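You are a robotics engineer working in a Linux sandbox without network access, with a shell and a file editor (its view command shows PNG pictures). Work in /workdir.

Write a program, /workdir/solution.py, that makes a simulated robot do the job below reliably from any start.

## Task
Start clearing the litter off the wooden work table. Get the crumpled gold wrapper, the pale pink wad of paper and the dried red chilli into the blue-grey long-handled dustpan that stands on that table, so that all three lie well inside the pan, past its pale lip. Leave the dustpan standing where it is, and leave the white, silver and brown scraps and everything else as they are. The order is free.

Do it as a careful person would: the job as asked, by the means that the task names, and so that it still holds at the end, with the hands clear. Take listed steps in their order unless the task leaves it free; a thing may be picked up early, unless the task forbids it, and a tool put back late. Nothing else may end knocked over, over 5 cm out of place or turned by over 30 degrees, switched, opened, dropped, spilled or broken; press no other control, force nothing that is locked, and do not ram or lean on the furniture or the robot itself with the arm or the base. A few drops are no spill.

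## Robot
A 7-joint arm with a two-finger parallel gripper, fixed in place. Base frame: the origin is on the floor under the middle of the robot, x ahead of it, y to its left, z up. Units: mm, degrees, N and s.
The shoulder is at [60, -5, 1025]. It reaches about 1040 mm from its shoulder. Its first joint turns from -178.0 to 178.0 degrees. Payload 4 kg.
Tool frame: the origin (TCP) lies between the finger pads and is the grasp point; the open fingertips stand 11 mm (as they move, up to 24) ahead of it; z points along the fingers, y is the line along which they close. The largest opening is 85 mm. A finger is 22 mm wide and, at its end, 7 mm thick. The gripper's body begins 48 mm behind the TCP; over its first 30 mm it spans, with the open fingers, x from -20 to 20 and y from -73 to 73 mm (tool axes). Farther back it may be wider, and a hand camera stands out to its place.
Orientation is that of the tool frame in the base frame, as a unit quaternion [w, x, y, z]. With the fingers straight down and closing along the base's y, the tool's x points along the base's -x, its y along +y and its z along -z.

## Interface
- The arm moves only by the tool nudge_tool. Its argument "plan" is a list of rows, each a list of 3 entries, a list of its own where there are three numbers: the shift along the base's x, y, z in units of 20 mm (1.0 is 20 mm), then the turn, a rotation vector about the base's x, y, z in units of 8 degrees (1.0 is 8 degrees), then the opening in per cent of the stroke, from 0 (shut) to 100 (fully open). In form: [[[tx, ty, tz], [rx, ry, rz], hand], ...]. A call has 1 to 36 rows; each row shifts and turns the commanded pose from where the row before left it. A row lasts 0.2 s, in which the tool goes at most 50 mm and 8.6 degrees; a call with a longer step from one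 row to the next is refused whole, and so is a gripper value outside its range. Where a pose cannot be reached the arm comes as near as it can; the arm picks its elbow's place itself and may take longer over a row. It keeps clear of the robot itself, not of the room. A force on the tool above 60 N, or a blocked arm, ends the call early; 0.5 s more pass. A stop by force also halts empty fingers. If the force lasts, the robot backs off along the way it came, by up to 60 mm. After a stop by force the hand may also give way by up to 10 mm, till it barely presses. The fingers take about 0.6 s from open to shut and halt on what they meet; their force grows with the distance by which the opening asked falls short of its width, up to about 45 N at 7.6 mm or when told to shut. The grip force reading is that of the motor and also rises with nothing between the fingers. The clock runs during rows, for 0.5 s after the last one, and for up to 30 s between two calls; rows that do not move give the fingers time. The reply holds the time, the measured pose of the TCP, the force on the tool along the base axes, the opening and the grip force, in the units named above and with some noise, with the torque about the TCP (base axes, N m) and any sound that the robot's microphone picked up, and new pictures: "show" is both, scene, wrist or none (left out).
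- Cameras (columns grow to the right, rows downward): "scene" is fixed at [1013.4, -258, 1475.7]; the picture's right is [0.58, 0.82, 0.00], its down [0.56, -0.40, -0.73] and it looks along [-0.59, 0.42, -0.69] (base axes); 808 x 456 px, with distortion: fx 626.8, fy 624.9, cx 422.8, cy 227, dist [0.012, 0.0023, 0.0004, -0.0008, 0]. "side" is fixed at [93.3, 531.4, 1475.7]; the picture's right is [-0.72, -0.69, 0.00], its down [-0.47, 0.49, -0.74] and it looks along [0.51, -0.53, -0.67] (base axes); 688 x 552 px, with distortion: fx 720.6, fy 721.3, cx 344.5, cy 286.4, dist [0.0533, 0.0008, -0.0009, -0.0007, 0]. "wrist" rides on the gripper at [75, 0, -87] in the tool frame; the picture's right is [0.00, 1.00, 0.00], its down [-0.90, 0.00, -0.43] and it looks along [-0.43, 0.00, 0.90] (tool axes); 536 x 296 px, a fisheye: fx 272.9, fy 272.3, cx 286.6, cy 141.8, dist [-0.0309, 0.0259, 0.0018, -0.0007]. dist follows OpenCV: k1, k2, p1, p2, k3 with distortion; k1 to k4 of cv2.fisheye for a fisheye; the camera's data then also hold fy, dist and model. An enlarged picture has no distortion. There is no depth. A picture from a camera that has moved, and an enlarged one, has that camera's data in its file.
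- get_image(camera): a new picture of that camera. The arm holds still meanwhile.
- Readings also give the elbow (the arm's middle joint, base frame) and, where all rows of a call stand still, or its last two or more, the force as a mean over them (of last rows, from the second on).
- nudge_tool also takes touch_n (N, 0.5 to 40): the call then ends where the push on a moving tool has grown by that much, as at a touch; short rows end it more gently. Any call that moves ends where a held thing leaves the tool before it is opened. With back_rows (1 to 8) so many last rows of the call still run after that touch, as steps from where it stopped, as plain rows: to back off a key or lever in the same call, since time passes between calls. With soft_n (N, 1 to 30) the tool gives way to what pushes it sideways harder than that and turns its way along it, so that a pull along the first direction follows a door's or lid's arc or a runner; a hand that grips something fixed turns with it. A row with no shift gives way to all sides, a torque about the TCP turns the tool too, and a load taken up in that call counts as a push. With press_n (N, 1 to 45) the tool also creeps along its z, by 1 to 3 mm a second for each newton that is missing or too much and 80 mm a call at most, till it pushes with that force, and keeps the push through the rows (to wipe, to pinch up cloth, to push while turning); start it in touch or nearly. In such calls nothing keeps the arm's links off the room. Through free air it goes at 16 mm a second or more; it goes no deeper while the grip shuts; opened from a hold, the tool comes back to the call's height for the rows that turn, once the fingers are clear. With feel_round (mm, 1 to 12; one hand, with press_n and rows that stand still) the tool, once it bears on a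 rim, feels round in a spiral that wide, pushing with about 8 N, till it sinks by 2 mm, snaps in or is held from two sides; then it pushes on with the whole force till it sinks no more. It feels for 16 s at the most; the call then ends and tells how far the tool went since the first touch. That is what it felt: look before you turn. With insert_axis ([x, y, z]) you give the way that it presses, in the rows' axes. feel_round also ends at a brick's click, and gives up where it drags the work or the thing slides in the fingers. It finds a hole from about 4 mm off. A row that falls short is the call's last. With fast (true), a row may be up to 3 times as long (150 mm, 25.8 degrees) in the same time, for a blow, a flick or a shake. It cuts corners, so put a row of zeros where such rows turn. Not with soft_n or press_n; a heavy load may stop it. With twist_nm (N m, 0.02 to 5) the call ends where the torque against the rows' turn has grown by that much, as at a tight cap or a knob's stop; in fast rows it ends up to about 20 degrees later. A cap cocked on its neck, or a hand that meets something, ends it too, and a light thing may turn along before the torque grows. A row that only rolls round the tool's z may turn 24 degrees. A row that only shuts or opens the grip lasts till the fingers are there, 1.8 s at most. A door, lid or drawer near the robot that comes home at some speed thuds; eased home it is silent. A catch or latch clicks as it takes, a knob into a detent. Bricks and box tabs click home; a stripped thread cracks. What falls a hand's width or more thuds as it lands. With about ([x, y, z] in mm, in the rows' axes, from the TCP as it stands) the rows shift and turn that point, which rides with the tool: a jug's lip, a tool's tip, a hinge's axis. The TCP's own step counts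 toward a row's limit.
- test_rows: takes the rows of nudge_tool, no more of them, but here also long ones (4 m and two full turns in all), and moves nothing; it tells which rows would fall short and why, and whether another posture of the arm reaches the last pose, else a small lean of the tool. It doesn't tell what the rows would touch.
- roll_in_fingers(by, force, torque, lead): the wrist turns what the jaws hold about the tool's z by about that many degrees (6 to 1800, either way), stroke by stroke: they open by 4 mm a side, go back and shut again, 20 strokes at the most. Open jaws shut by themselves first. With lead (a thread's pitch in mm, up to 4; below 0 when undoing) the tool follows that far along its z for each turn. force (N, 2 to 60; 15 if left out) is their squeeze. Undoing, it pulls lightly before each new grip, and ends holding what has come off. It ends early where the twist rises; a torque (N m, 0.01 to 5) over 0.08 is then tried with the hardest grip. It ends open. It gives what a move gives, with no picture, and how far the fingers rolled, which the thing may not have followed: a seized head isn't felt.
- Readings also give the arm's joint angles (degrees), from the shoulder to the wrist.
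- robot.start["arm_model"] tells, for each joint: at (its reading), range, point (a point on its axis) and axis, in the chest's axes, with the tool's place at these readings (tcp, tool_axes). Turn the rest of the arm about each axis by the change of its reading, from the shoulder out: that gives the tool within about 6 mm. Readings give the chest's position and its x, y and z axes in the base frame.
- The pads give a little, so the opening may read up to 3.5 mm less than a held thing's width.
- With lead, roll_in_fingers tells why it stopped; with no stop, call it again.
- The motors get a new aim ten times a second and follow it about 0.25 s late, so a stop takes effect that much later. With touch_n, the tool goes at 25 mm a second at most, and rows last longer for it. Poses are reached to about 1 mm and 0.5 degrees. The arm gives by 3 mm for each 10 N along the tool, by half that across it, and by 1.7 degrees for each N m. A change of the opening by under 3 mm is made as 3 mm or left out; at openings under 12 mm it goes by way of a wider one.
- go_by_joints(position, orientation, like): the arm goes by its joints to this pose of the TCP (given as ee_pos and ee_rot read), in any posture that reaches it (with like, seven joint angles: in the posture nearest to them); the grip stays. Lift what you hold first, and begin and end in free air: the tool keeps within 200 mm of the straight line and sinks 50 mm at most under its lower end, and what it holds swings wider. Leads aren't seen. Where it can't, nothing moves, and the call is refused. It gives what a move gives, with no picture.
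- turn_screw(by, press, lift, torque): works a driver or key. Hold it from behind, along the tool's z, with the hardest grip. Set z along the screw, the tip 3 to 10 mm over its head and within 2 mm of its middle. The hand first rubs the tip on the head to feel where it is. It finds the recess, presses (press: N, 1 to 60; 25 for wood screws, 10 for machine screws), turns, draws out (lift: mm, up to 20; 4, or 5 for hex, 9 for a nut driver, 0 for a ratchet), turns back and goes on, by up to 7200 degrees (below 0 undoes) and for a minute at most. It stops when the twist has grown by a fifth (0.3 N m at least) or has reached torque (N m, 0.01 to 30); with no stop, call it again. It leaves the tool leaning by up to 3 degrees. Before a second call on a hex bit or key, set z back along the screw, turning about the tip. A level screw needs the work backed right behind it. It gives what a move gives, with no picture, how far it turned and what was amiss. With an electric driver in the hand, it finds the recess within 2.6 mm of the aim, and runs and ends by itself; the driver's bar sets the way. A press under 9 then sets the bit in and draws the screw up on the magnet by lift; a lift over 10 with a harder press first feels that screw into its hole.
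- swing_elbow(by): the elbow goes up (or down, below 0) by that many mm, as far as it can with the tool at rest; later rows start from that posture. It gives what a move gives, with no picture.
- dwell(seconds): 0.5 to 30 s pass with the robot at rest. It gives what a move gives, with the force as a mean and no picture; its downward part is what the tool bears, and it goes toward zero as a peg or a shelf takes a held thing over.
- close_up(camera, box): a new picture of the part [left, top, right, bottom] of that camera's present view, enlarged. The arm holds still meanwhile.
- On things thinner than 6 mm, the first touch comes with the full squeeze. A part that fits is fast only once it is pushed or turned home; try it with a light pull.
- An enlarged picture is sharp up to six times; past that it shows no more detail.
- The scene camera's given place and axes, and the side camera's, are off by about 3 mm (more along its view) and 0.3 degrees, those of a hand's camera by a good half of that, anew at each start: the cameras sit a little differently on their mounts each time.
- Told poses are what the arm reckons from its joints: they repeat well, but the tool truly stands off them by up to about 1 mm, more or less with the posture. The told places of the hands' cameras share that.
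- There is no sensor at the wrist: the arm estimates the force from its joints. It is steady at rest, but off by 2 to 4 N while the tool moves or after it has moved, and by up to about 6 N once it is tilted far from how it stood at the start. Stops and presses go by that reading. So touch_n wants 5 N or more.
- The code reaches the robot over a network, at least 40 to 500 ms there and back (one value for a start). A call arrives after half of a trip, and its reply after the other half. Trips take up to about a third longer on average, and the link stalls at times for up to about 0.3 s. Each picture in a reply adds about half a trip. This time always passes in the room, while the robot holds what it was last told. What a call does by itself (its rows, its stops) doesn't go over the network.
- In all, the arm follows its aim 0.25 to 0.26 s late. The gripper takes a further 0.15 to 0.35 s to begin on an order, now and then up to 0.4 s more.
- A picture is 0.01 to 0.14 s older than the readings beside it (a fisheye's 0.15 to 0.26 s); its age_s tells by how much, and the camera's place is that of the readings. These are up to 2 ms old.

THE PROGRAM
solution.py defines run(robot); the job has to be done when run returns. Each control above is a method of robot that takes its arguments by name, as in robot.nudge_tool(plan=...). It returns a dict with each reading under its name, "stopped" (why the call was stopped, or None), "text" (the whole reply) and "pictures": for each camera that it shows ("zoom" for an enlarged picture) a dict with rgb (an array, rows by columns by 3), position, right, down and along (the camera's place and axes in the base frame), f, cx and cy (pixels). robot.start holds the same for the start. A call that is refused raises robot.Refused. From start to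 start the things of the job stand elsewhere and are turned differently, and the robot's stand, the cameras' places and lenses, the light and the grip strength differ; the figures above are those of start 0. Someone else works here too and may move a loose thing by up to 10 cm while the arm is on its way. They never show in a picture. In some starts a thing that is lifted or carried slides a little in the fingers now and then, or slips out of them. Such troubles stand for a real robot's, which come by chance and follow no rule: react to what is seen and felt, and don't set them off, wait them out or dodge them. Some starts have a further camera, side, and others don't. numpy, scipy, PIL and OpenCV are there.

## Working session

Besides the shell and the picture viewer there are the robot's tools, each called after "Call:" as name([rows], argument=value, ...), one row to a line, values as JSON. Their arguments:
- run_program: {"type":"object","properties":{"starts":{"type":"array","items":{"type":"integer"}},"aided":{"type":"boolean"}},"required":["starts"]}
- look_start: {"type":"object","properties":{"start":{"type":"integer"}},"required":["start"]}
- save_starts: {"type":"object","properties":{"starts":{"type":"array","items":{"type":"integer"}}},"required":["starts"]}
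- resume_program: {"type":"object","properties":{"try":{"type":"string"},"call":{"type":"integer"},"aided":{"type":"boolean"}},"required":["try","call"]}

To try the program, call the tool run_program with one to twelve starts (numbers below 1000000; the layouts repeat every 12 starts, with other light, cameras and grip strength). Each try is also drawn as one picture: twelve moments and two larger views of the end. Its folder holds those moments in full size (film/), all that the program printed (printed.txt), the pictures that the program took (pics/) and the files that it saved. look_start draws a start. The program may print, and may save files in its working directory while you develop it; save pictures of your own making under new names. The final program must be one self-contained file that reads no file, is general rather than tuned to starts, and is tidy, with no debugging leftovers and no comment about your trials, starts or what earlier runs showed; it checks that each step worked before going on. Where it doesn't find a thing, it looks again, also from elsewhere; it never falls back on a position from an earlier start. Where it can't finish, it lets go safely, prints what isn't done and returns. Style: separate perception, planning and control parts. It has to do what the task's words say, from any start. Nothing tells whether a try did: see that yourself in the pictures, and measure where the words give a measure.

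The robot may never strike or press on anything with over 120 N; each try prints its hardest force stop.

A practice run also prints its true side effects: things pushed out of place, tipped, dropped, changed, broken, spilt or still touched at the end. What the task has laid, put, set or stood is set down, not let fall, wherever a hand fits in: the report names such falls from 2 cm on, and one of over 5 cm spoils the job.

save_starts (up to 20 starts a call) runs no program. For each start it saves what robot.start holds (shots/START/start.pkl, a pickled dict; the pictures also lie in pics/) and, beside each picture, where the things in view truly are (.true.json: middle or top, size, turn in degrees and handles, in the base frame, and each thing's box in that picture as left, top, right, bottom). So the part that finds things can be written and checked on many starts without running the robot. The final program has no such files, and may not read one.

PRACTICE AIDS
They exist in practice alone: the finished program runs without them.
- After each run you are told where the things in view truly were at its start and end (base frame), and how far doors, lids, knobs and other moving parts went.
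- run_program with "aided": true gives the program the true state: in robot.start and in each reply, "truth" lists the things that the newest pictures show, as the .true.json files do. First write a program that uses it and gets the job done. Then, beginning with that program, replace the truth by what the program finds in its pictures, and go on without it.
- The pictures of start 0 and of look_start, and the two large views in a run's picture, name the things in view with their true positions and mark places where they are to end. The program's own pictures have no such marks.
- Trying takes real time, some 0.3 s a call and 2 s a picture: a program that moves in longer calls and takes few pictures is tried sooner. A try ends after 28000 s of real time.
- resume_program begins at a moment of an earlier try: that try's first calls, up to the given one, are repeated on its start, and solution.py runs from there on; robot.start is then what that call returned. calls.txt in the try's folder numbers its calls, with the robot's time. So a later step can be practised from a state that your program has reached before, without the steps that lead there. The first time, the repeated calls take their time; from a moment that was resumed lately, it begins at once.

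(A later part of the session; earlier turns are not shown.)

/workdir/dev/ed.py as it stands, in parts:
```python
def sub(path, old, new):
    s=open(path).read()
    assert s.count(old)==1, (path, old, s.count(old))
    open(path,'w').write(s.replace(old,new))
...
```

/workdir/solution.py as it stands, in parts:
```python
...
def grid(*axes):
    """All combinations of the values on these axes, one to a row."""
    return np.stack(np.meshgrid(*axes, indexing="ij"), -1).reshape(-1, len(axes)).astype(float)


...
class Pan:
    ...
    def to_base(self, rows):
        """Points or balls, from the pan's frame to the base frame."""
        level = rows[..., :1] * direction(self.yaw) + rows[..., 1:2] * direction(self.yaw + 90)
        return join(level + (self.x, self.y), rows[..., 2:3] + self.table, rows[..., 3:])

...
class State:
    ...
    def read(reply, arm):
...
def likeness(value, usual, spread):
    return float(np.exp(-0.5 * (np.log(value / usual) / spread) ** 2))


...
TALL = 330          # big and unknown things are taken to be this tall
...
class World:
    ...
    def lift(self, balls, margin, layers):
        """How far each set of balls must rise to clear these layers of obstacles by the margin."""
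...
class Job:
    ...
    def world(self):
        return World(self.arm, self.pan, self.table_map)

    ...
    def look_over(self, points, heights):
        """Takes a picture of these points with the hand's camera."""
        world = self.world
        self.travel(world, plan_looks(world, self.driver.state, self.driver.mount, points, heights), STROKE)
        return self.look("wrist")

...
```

```bash
cd /workdir && sed -n 1040,1463p solution.py
```

```text
# ======================================================================================
# Control
# ======================================================================================

TOUCH = 7           # N; the push that counts as a touch
SHUT_STEP = 4       # the fingers shut by this much at a time
EMPTY = 4           # shut fingers that are closer than this hold nothing
WELL_INSIDE = 3     # a piece counts as in the pan when all of it lies this far within the floor
PAN_DOUBT = 35      # two cameras may differ by this much on where the pan stands
ATTEMPTS = 7        # for each piece


class Setback(Exception):
    """A step didn't work; the job looks again and makes a new attempt."""


class Driver:
    """Moves the arm and takes the pictures."""

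    def __init__(self, robot):
        self.robot = robot
        self.arm = Arm(robot.start)
        self.state = State.read(robot.start, self.arm)
        self.opening = self.state.opening
        self.fixed_cameras = [name for name in robot.start["pictures"] if name != "wrist"]
        wrist, axes = robot.start["pictures"]["wrist"], tool_axes(self.state.pose)
        self.mount = dict(wrist, position=(wrist["position"] - self.state.pose[:3]) @ axes,
                          **{name: wrist[name] @ axes for name in ("right", "down", "along")})

    def view(self, camera, reply=None):
        reply = reply or self.robot.get_image(camera=camera)
        return View(reply["pictures"][camera], self.state.balls(self.arm))

    def send(self, poses, **options):
        """Goes through these poses, a row to each. Tells why the arm stopped early, if it did."""
        for first in range(0, len(poses), 36):
            chunk = np.array([self.state.pose, *poses[first:first + 36]])
            turns = Rotation.from_matrix(tool_axes(chunk))
            turns = (turns[1:] * turns[:-1].inv()).as_rotvec(degrees=True)
            hand = float(np.clip(100 * self.opening / STROKE, 0, 100))
            rows = [[(shift / 20).tolist(), (turn / 8).tolist(), hand]
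                    for shift, turn in zip(np.diff(chunk[:, :3], axis=0), turns)]
            try:
                reply = self.robot.nudge_tool(plan=rows, **options)
            except self.robot.Refused as refusal:
                raise Setback(f"the move was refused: {refusal}") from refusal
            self.state = State.read(reply, self.arm)
            if reply["stopped"]:
                return reply["stopped"]
        return None

    def follow(self, path, step=30, opening=None):
        """Follows a path with a gentle start and stop, at up to so many mm to a row."""
        self.opening = self.opening if opening is None else opening
        path = np.array([self.state.pose, *path])
        change = np.diff(path, axis=0)
        rows = np.maximum(norm(change[:, :3]) / step, (abs(change[:, 3]) + norm(change[:, 4:])) / 7.0)
        stations = np.r_[0, np.cumsum(rows + 1e-9)]
        count = int(np.ceil(stations[-1])) + 2
        speeds = np.minimum(1, (np.minimum(np.arange(count), np.arange(count)[::-1]) + 1) / 3)
        wanted = np.cumsum(speeds) / speeds.sum() * stations[-1]
        poses = np.stack([np.interp(wanted, stations, column) for column in path.T], -1)
        stopped = self.send([*poses, poses[-1]])
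        if stopped or norm(self.state.pose[:3] - path[-1, :3]) > 8:
            raise Setback(f"the arm didn't get there: {stopped or 'it fell short'}")

    def feel_for(self, pose, beyond):
        """Goes on along the fingers to the pose and beyond, slowly at the end. Tells whether it touched."""
        distance = norm(pose[:3] - self.state.pose[:3])
        backs = np.r_[np.arange(distance - 5, 9, -5), np.arange(min(8, distance), -beyond, -1.6)]
        return self.send([backed_off(pose, back) for back in backs], touch_n=TOUCH) is not None

    def grip(self, opening):
        self.opening = opening
        self.send([self.state.pose] * 2)

    def shut(self, hold, ground=-np.inf):
        """Shuts the fingers till they squeeze, with their tips above the ground. Tells whether they hold a thing.

        They go step by step: under the full squeeze at once, a crumpled thing may shoot out.
        """
        for _ in range(30):
            if self.opening == 0 or (self.holding and self.state.opening > self.opening + hold.squeeze):
                break
            tips = closing_fingertips(self.state.opening, min(hold.width, self.state.opening - SHUT_STEP))
            rise = ground + 0.8 - lowest(from_tool(self.state.pose, tips))
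            if rise > 0.8:
                self.ease_back(rise)
            opening = max(self.opening, self.state.opening - hold.squeeze) - SHUT_STEP
            self.grip(opening if opening > 12 else 0)
        return self.holding

    def release(self, opening):
        """Opens the fingers without pressing them on the ground, and draws them back."""
        shut, opened = (lowest(from_tool(self.state.pose, fingertips(w))) for w in (self.state.opening, opening))
        self.ease_back(excess(shut - opened) + 1)
        self.grip(opening)
        self.back_off(APPROACH)

    def ease_back(self, distance):
        """Draws back a little, whether or not a thing stays between the fingers."""
        self.send([backed_off(self.state.pose, share * distance) for share in (0.5, 1, 1)])

    def back_off(self, distance):
        self.follow([backed_off(self.state.pose, distance)], step=18)

    @property
    def holding(self):
        return self.state.opening > max(self.opening + 1, EMPTY) and self.state.grip_force > 8

    def unfold(self):
        """Turns the shoulder the right way round, where the arm stands with it bent over backwards."""
        for rise, inward in ((20, 0), (60, 60), (0, 100)):
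            if self.state.joints[1] > 0 and abs(self.state.joints[2]) < 100:
                return
            facing = float(self.arm.facing(self.state.pose))
            twist = float(np.clip(self.state.joints[6], -60, 60))
            pose = np.r_[self.state.pose[:3] + join(-inward * direction(facing), rise), facing + twist, 0, 0]
            x, y, z, w = Rotation.from_matrix(tool_axes(pose)).as_quat()
            try:
                reply = self.robot.go_by_joints(position=pose[:3].tolist(), orientation=[w, x, y, z],
                                                like=[facing, 20, 0, 90, 0, 70, twist])
            except self.robot.Refused:
                continue
            self.state = State.read(reply, self.arm)


class Job:
    """Finds each piece, takes it, sets it down in the pan, and checks the pan at the end."""

    def __init__(self, robot):
        self.driver = Driver(robot)
        self.arm = self.driver.arm
        self.views = {name: self.driver.view(name, robot.start) for name in robot.start["pictures"]}
        self.table_map = TableMap()
        self.pan = None
        self.in_pan = {}        # the balls of each piece that lies well inside it
        self.confirmed = set()  # the pieces that were seen there since the hand last took hold of anything
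        self.doubted = []       # kinds and places at which a close look showed nothing
        self.attempts = dict.fromkeys(LITTER, 0)
        self.holds = {kind: kind.holds for kind in LITTER}
        self.table_doubt = 14   # a touch farther than this above the table is a touch on something else

    @property
    def world(self):
        return World(self.arm, self.pan, self.table_map)

    def run(self):
        self.find_pan()
        self.driver.unfold()
        self.inspect_pan()
        while self.next_piece():
            for kind in iter(self.next_piece, None):
                self.attempts[kind] += 1
                try:
                    self.pick_and_place(kind)
                except Setback as setback:
                    print(f"{kind.name}: {setback}")
                    self.let_go()
            self.inspect_pan()

    def next_piece(self):
        """The pieces take turns at two attempts, so that one that has slipped is looked for at once."""
        left = [kind for kind in LITTER if kind not in self.in_pan and self.attempts[kind] < ATTEMPTS]
        return min(left, key=lambda kind: self.attempts[kind] // 2, default=None)

    # ----- looking -----

    def look(self, camera):
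        view = self.views[camera] = self.driver.view(camera)
        if self.pan:
            self.table_map.add(view, self.pan)
        return view

    def find_pan(self):
        """Finds the pan and the table's height, looking from other places if need be."""
        start = self.driver.state.pose
        facing = self.arm.facing(start)
        for swing, twist in ((None, None), (0, 90), (-35, 0), (35, -90), (70, 0), (-70, 0)):
            if swing is not None:
                self.driver.unfold()
                place = self.arm.shoulder[:2] + 360 * direction(facing + swing)
                self.driver.follow([np.r_[place, start[2] + 40, facing + swing + twist, 0, 0]])
                for camera in self.views:
                    self.look(camera)
            self.pan = find_pan([self.views[name] for name in (*self.driver.fixed_cameras, "wrist")])
            if self.pan:
                for view in self.views.values():
                    self.table_map.add(view, self.pan)
                return
        raise Setback("the dustpan wasn't found")

    def look_over(self, points, heights):
        """Takes a picture of these points with the hand's camera."""
        world = self.world
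        self.travel(world, plan_looks(world, self.driver.state, self.driver.mount, points, heights), STROKE)
        return self.look("wrist")

    def look_round(self, place, reach, heights):
        return self.look_over(place + grid([-reach, 0, reach], [-reach, 0, reach], [0]), heights)

    def inspect_pan(self):
        """Measures the pan's place from close by, and sees which pieces lie well inside it."""
        floor = np.r_[grid(np.arange(-90, 91, 30), np.arange(-75, 76, 30), [10]), grid([-150, 0, 150], [-145, -110], [0])]
        try:
            view = self.look_over(self.pan.to_base(floor), (170, 240, TALL + 40))
        except Setback as setback:
            print(f"looking into the dustpan: {setback}")
            view = self.look("wrist")
        pan, match = fit_pan(view, self.pan, free_height=not any(self.attempts.values()))
        if match > PAN_MATCH or (match > 0.55 and pan.distance_to(self.pan) < PAN_DOUBT):
            self.pan = pan
        self.in_pan = {kind: self.in_pan[kind] for kind in self.confirmed}
        for kind in LITTER:
            for sighting in find_litter(view, kind, self.pan, Patch(self.pan.x, self.pan.y, 170, 1.5))[:1]:
                if sighting.quality > 0.4:
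                    self.confirm(sighting)

    def confirm(self, sighting):
        """Notes a piece that the hand's camera shows well inside the pan. Tells whether it does."""
        inside = self.pan.depth_inside(sighting.balls) > WELL_INSIDE
        if inside:
            self.in_pan[sighting.kind] = sighting.balls
            self.confirmed.add(sighting.kind)
        return inside

    def track_pan(self):
        """Checks with a fixed camera that the pan still stands where it did. Tells whether it has moved."""
        for camera in self.driver.fixed_cameras:
            view = self.look(camera)
            pan, match = fit_pan(view, self.pan)
            if match > 0.65 and pan.distance_to(self.pan) < PAN_DOUBT:
                return False
            pan = find_pan([view], self.pan.table) if match else None
            if pan and pan.distance_to(self.pan) > PAN_DOUBT:
                self.in_pan = {kind: pan.to_base(join(self.pan.local(balls), balls[:, 2:] - (self.pan.table, 0)))
                               for kind, balls in self.in_pan.items()}
                self.pan = pan
                return True
        return False

    def candidates(self, kind, views):
        """Sightings on the table and within reach, as pairs of merit and sighting, the best first."""
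        world = self.world
        found = [sighting for view in views for sighting in find_litter(view, kind, self.pan, workspace(2.5))
                 if world.within_table[world.area.index(sighting.centre)] > -30
                 and norm(sighting.centre - self.arm.shoulder) < 960]

        def merit(sighting):
            support = sum(other.quality for other in found if norm(other.centre - sighting.centre) < 30)
            doubts = sum(k is kind and norm(place - sighting.centre) < 30 for k, place in self.doubted)
            doubts += world.to_tall[world.area.index(sighting.centre)] < 0
            return (0.7 * sighting.quality + 0.3 * support) * 0.5 ** doubts

        return sorted(((merit(sighting), sighting) for sighting in found), key=lambda pair: -pair[0])

    def locate(self, kind):
        """Finds a piece with the cameras as they stand, else by going over the table high up."""
        self.track_pan()
        found = self.candidates(kind, [self.views[name] for name in self.driver.fixed_cameras[:1]])
        if found and found[0][0] > 0.7:
            return found[0][1]
        found = self.candidates(kind, [self.look(name) for name in self.views])
        for place in search_places(self.world, self.driver.state):
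            if found and found[0][0] > 0.45:
                break
            try:
                self.look_round(place, 130, [TALL + 40])
            except Setback:
                continue
            views = [self.views["wrist"], *(self.look(name) for name in self.driver.fixed_cameras)]
            found = sorted(found + self.candidates(kind, views), key=lambda pair: -pair[0])
        if not found or found[0][0] < 0.2:
            self.attempts[kind] += 3
            raise Setback("it is nowhere to be seen")
        return found[0][1]

    # ----- moving -----

    def travel(self, world, goals, opening, load=(), back=0):
        """Goes to the first of these poses that has a safe route, stopping so far back. Gives its index."""
        for i, goal in enumerate(goals):
            path = plan_route(world, self.driver.state, backed_off(goal, back), opening, load, goal)
            if path is not None:
                if len(load):
                    self.driver.follow(path, step=20)
                else:
                    self.driver.follow(path, opening=opening)
                return i
        raise Setback("there is no safe way there")

    def pick_and_place(self, kind):
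        sighting, neighbours = self.close_in(self.locate(kind))
        if self.confirm(sighting):
            return
        grasp = self.hover(sighting, neighbours)
        self.confirmed.clear()
        ground = self.descend(sighting, grasp)
        try:
            load = self.pick(sighting, grasp.hold, ground)
        except Setback:
            self.holds[kind] = tuple(sorted(self.holds[kind], key=lambda hold: hold is grasp.hold))
            raise
        self.in_pan[kind] = self.place(load, grasp.hold)

    def hover(self, sighting, neighbours=None):
        """Goes to where a grasp of the piece begins, and gives that grasp."""
        world, kind = self.world, sighting.kind
        grasps = plan_grasps(world, self.driver.state, sighting, neighbours, self.holds[kind])
        if not grasps:
            self.doubted.append((kind, sighting.centre))
            self.look_round(sighting.centre, 130, [TALL + 40])
            raise Setback("there is no room for the hand")
        opening = max(grasp.opening for grasp in grasps)
        return grasps[self.travel(world, [grasp.pose for grasp in grasps], opening, back=HOVER)]

    def look_closely(self, sighting, neighbours):
        """Looks at a piece from where its grasp begins, else from farther off, out of the hand's shadow."""
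        kind, area = sighting.kind, Patch(*sighting.centre[:2], 180, 1.2)
        self.hover(sighting, neighbours)
        view = self.look("wrist")
        found = [one for one in find_litter(view, kind, self.pan, area)
                 if one.quality > 0.5 or norm(one.centre - sighting.centre) < 30]
        if not found:
            view = self.look_round(sighting.centre, 60, (150, 220))
            found = find_litter(view, kind, self.pan, area)
        if not found:
            self.doubted.append((kind, sighting.centre))
            raise Setback("it isn't where it was seen")
        return found[0], find_neighbours(view, found[0], self.pan)

    def close_in(self, sighting):
        """Looks at a piece from close by until two looks agree. Gives it and what lies round it."""
        neighbours, centres = None, []
        for _ in range(5):
            sighting, neighbours = self.look_closely(sighting, neighbours)
            if centres and norm(sighting.centre - centres[-1]) < 9:
                return sighting, neighbours
            centres.append(sighting.centre)
        # A piece that stands on end shows another outline from each side, and its foot lies amid them.
        middle = np.mean(centres[1:], 0)
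        if norm(centres[1:] - middle).max() > 30:
            raise Setback("the looks at it don't agree")
        return sighting.moved_to(middle), None

    def descend(self, sighting, grasp):
        """Feels for the ground beside the piece with the open fingers, and gives its height."""
        driver = self.driver
        if abs(driver.opening - grasp.opening) > 3:
            driver.grip(grasp.opening)
        touched = driver.feel_for(grasp.pose, 22)
        felt = lowest(from_tool(driver.state.pose, fingertips(driver.state.opening)))
        if not touched or felt > self.pan.ground(sighting.centre) + self.table_doubt:
            self.table_doubt += 2
            raise Setback("the fingers didn't come down on the table beside it")
        return felt

    def pick(self, sighting, hold, ground):
        """Shuts the fingers just above the ground and lifts the piece. Gives it as a load in the tool frame."""
        driver = self.driver
        held = driver.shut(hold, ground)
        if not held or driver.state.opening < hold.width / 2:
            raise Setback("the fingers have only a corner of it" if held else "the fingers shut on nothing")
        higher = ground - self.pan.ground(sighting.centre)
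        self.pan = replace(self.pan, table=self.pan.table + higher)
        self.table_doubt = 5
        load = to_tool(driver.state.pose, sighting.balls + (0, 0, higher, 0))
        driver.follow([raised(driver.state.pose, CARRY_HEIGHT)], step=12)
        if not driver.shut(hold):
            raise Setback("it slipped out of the fingers")
        return load

    def place(self, load, hold):
        """Carries the load into the pan, lowers it till it touches and lets go. Gives where it lies."""
        driver = self.driver
        self.track_pan()
        in_the_way = []
        for too_high in (8, 14, 20):
            if not driver.shut(hold):
                raise Setback("it slipped out of the fingers")
            world, width = self.world, driver.state.opening
            opening = float(np.clip(width + 15, hold.free_width, STROKE))
            lying = np.concatenate([np.zeros((0, 4)), *self.in_pan.values(), *in_the_way])
            drops = plan_drops(world, driver.state, load, opening, lying, len(LITTER) - len(self.in_pan) - 1)
            drop = drops[self.travel(world, drops, width, load, back=APPROACH)]
            if self.track_pan() or not driver.shut(hold):
                continue
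            driver.feel_for(drop, 10)
            if driver.holding and driver.state.pose[2] < drop[2] + too_high:
                balls = from_tool(driver.state.pose, load)
                driver.release(opening)
                return balls
            in_the_way.append(from_tool(drop, load))
            driver.back_off(norm(backed_off(drop, APPROACH)[:3] - driver.state.pose[:3]))
        raise Setback("it couldn't be set down in the pan")

    def let_go(self):
        """Sets down whatever the hand holds, right where it is, and lifts the hand off the table."""
        driver = self.driver
        try:
            height = lowest(from_tool(driver.state.pose, fingertips(driver.state.opening))) - self.pan.table
            if driver.holding:
                driver.feel_for(backed_off(driver.state.pose, -height), 10)
                driver.release(min(driver.state.opening + 35, STROKE))
            elif height < CARRY_HEIGHT:
                driver.grip(max(driver.opening, 30))
                driver.back_off(CARRY_HEIGHT + 15 - height)
        except Setback as setback:
            print(f"while letting go: {setback}")


def run(robot):
    job = Job(robot)
    try:
        job.run()
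    except Exception as trouble:    # whatever ends the job early, the hand lets go first
        print(f"Stopped: {trouble}")
        if job.pan:
            job.let_go()
    missing = [kind.name for kind in LITTER if kind not in job.confirmed]
    if missing:
        print("Not seen well inside the dustpan: " + ", ".join(missing))
    else:
        print("All three pieces lie well inside the dustpan.")
```

```bash
cd /workdir && cat dev/ed.py && cat dev/final.py && sed -n 150,156p src/b_perception.py && sed -n 318,324p src/b_perception.py && sed -n 256,263p src/c_planning.py && sed -n 202,208p src/d_control.py && grep -n "too_high\|hold is grasp.hold" src/d_control.py
```

```text
def sub(path, old, new):
    s=open(path).read()
    assert s.count(old)==1, (path, old, s.count(old))
    open(path,'w').write(s.replace(old,new))
A,B,C,D=[f'/workdir/src/{n}.py' for n in('a_geometry','b_perception','c_planning','d_control')]
import re
s=''.join(open(f'/workdir/src/{n}.py').read() for n in('a_geometry','b_perception','c_planning','d_control'))
s=''.join(l for l in s.splitlines(True) if not re.match(r'\s*dbg\(',l) and '# DBG' not in l)
old='''        grasp = self.hover(sighting, neighbours)
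        view = self.look("wrist")'''
assert s.count(old)==1
s=s.replace(old,old.replace('grasp = ',''))
open('/workdir/solution.py','w').write(s.rstrip()+'\n')
    redness, blueness = colours[..., 0], colours[..., 1]
    if kind is CHILLI:
        return (redness > 0.3) & (blueness > -0.1)
    if kind is WRAPPER:
        return (abs(redness + 0.05) < 0.25) & (redness + 0.7 * blueness < -0.085) & ((redness < -0.06) | (blueness < -0.2))
    return (redness + 0.7 * blueness > 0.095) & (off_pink(colours) < 0.125)

        cells, ring = points[blob][:, :2], area.ring(blob, 3, 11)
        centre = points[blob].mean(0)
        spreads, axes = np.linalg.eigh(np.cov(cells.T))
        quality = (likeness(len(cells) * area.cell ** 2, usual, 0.8) * likeness(4 * spreads[1] ** 0.5, kind.length, 0.45)
                   * colour_likeness(kind, colours[blob], colours[ring & seen], pan.covers(centre))
                   * (0.5 + 0.5 * seen[ring].mean()))
        if quality > 0.2:
    balls = from_tool(paths, body)
    over_table = excess(world.pan.table + height - lowest(balls))
    # A path may come as near to tall things as its ends are.
    slack = excess(20 - world.tall_gap(balls[0, [0, -1]]).min())
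    lifts = np.maximum(over_table, world.lift(balls, 14, [*world.walls, (world.pan.table + TALL, world.to_tall + slack)]))
    stations = np.linspace(0, 1, paths.shape[1]) * np.asarray(lengths)[:, None]
    apart = excess(abs(stations[:, :, None] - stations[:, None, :]), 12)
    heights = ((paths[..., 2] + lifts)[:, None, :] - apart).max(-1)

    def inspect_pan(self):
        """Measures the pan's place from close by, and sees which pieces lie well inside it."""
        floor = np.r_[grid(np.arange(-90, 91, 30), np.arange(-75, 76, 30), [10]), grid([-150, 0, 150], [-145, -110], [0])]
        try:
            view = self.look_over(self.pan.to_base(floor), (170, 240, TALL + 40))
        except Setback as setback:
308:            self.holds[kind] = tuple(sorted(self.holds[kind], key=lambda hold: hold is grasp.hold))
389:        for too_high in (8, 14, 20):
402:            if driver.holding and driver.state.pose[2] < drop[2] + too_high:
```

```bash
cd /workdir && cp solution.py dev/solution_before_tidy.py && python3 - <<'E'
import sys; sys.path.insert(0,'dev')
from ed import *
sub(B,'''        return (abs(redness + 0.05) < 0.25) & (redness + 0.7 * blueness < -0.085) & ((redness < -0.06) | (blueness < -0.2))
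''','''        yellowish = (redness + 0.7 * blueness < -0.085) & ((redness < -0.06) | (blueness < -0.2))
        return yellowish & (abs(redness + 0.05) < 0.25)
''')
sub(B,'''        quality = (likeness(len(cells) * area.cell ** 2, usual, 0.8) * likeness(4 * spreads[1] ** 0.5, kind.length, 0.45)
''','''        quality = (likeness(len(cells) * area.cell ** 2, usual, 0.8)
                   * likeness(4 * spreads[1] ** 0.5, kind.length, 0.45)
''')
sub(C,'''    lifts = np.maximum(over_table, world.lift(balls, 14, [*world.walls, (world.pan.table + TALL, world.to_tall + slack)]))
''','''    layers = [*world.walls, (world.pan.table + TALL, world.to_tall + slack)]
    lifts = np.maximum(over_table, world.lift(balls, 14, layers))
''')
sub(D,'''        floor = np.r_[grid(np.arange(-90, 91, 30), np.arange(-75, 76, 30), [10]), grid([-150, 0, 150], [-145, -110], [0])]
        try:
            view = self.look_over(self.pan.to_base(floor), (170, 240, TALL + 40))
''','''        floor = grid(np.arange(-90, 91, 30), np.arange(-75, 76, 30), [10])
        lip = grid([-150, 0, 150], [-145, -110], [0])
        try:
            view = self.look_over(self.pan.to_base(np.r_[floor, lip]), (170, 240, TALL + 40))
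''')
sub(D,'''            self.holds[kind] = tuple(sorted(self.holds[kind], key=lambda hold: hold is grasp.hold))
''','''            # A hold that fails goes to the back of the list.
            self.holds[kind] = tuple(sorted(self.holds[kind], key=lambda hold: hold is grasp.hold))
''')
sub(D,'''        for too_high in (8, 14, 20):
''','''        for too_high in (8, 14, 20):    # a touch this far above the floor means that something is in the way
''')
E
python3 dev/final.py && python3 -c "import ast;ast.parse(open('solution.py').read())" && awk 'length>120' solution.py | wc -l && diff dev/solution_before_tidy.py solution.py; grep -n "dbg\|DBG\|open(\|pickle\|truth" solution.py; md5sum solution.py
```

```text
0
470c470,471
<         return (abs(redness + 0.05) < 0.25) & (redness + 0.7 * blueness < -0.085) & ((redness < -0.06) | (blueness < -0.2))
---
>         yellowish = (redness + 0.7 * blueness < -0.085) & ((redness < -0.06) | (blueness < -0.2))
>         return yellowish & (abs(redness + 0.05) < 0.25)
637c638,639
<         quality = (likeness(len(cells) * area.cell ** 2, usual, 0.8) * likeness(4 * spreads[1] ** 0.5, kind.length, 0.45)
---
>         quality = (likeness(len(cells) * area.cell ** 2, usual, 0.8)
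>                    * likeness(4 * spreads[1] ** 0.5, kind.length, 0.45)
982c984,985
<     lifts = np.maximum(over_table, world.lift(balls, 14, [*world.walls, (world.pan.table + TALL, world.to_tall + slack)]))
---
>     layers = [*world.walls, (world.pan.table + TALL, world.to_tall + slack)]
>     lifts = np.maximum(over_table, world.lift(balls, 14, layers))
1243c1246,1247
<         floor = np.r_[grid(np.arange(-90, 91, 30), np.arange(-75, 76, 30), [10]), grid([-150, 0, 150], [-145, -110], [0])]
---
>         floor = grid(np.arange(-90, 91, 30), np.arange(-75, 76, 30), [10])
>         lip = grid([-150, 0, 150], [-145, -110], [0])
1245c1249
<             view = self.look_over(self.pan.to_base(floor), (170, 240, TALL + 40))
---
>             view = self.look_over(self.pan.to_base(np.r_[floor, lip]), (170, 240, TALL + 40))
1340a1345
>             # A hold that fails goes to the back of the list.
1417c1422
<         for too_high in (8, 14, 20):
---
>         for too_high in (8, 14, 20):    # a touch this far above the floor means that something is in the way
be3ca31971f4b0c985cfee446efe4511  solution.py
```

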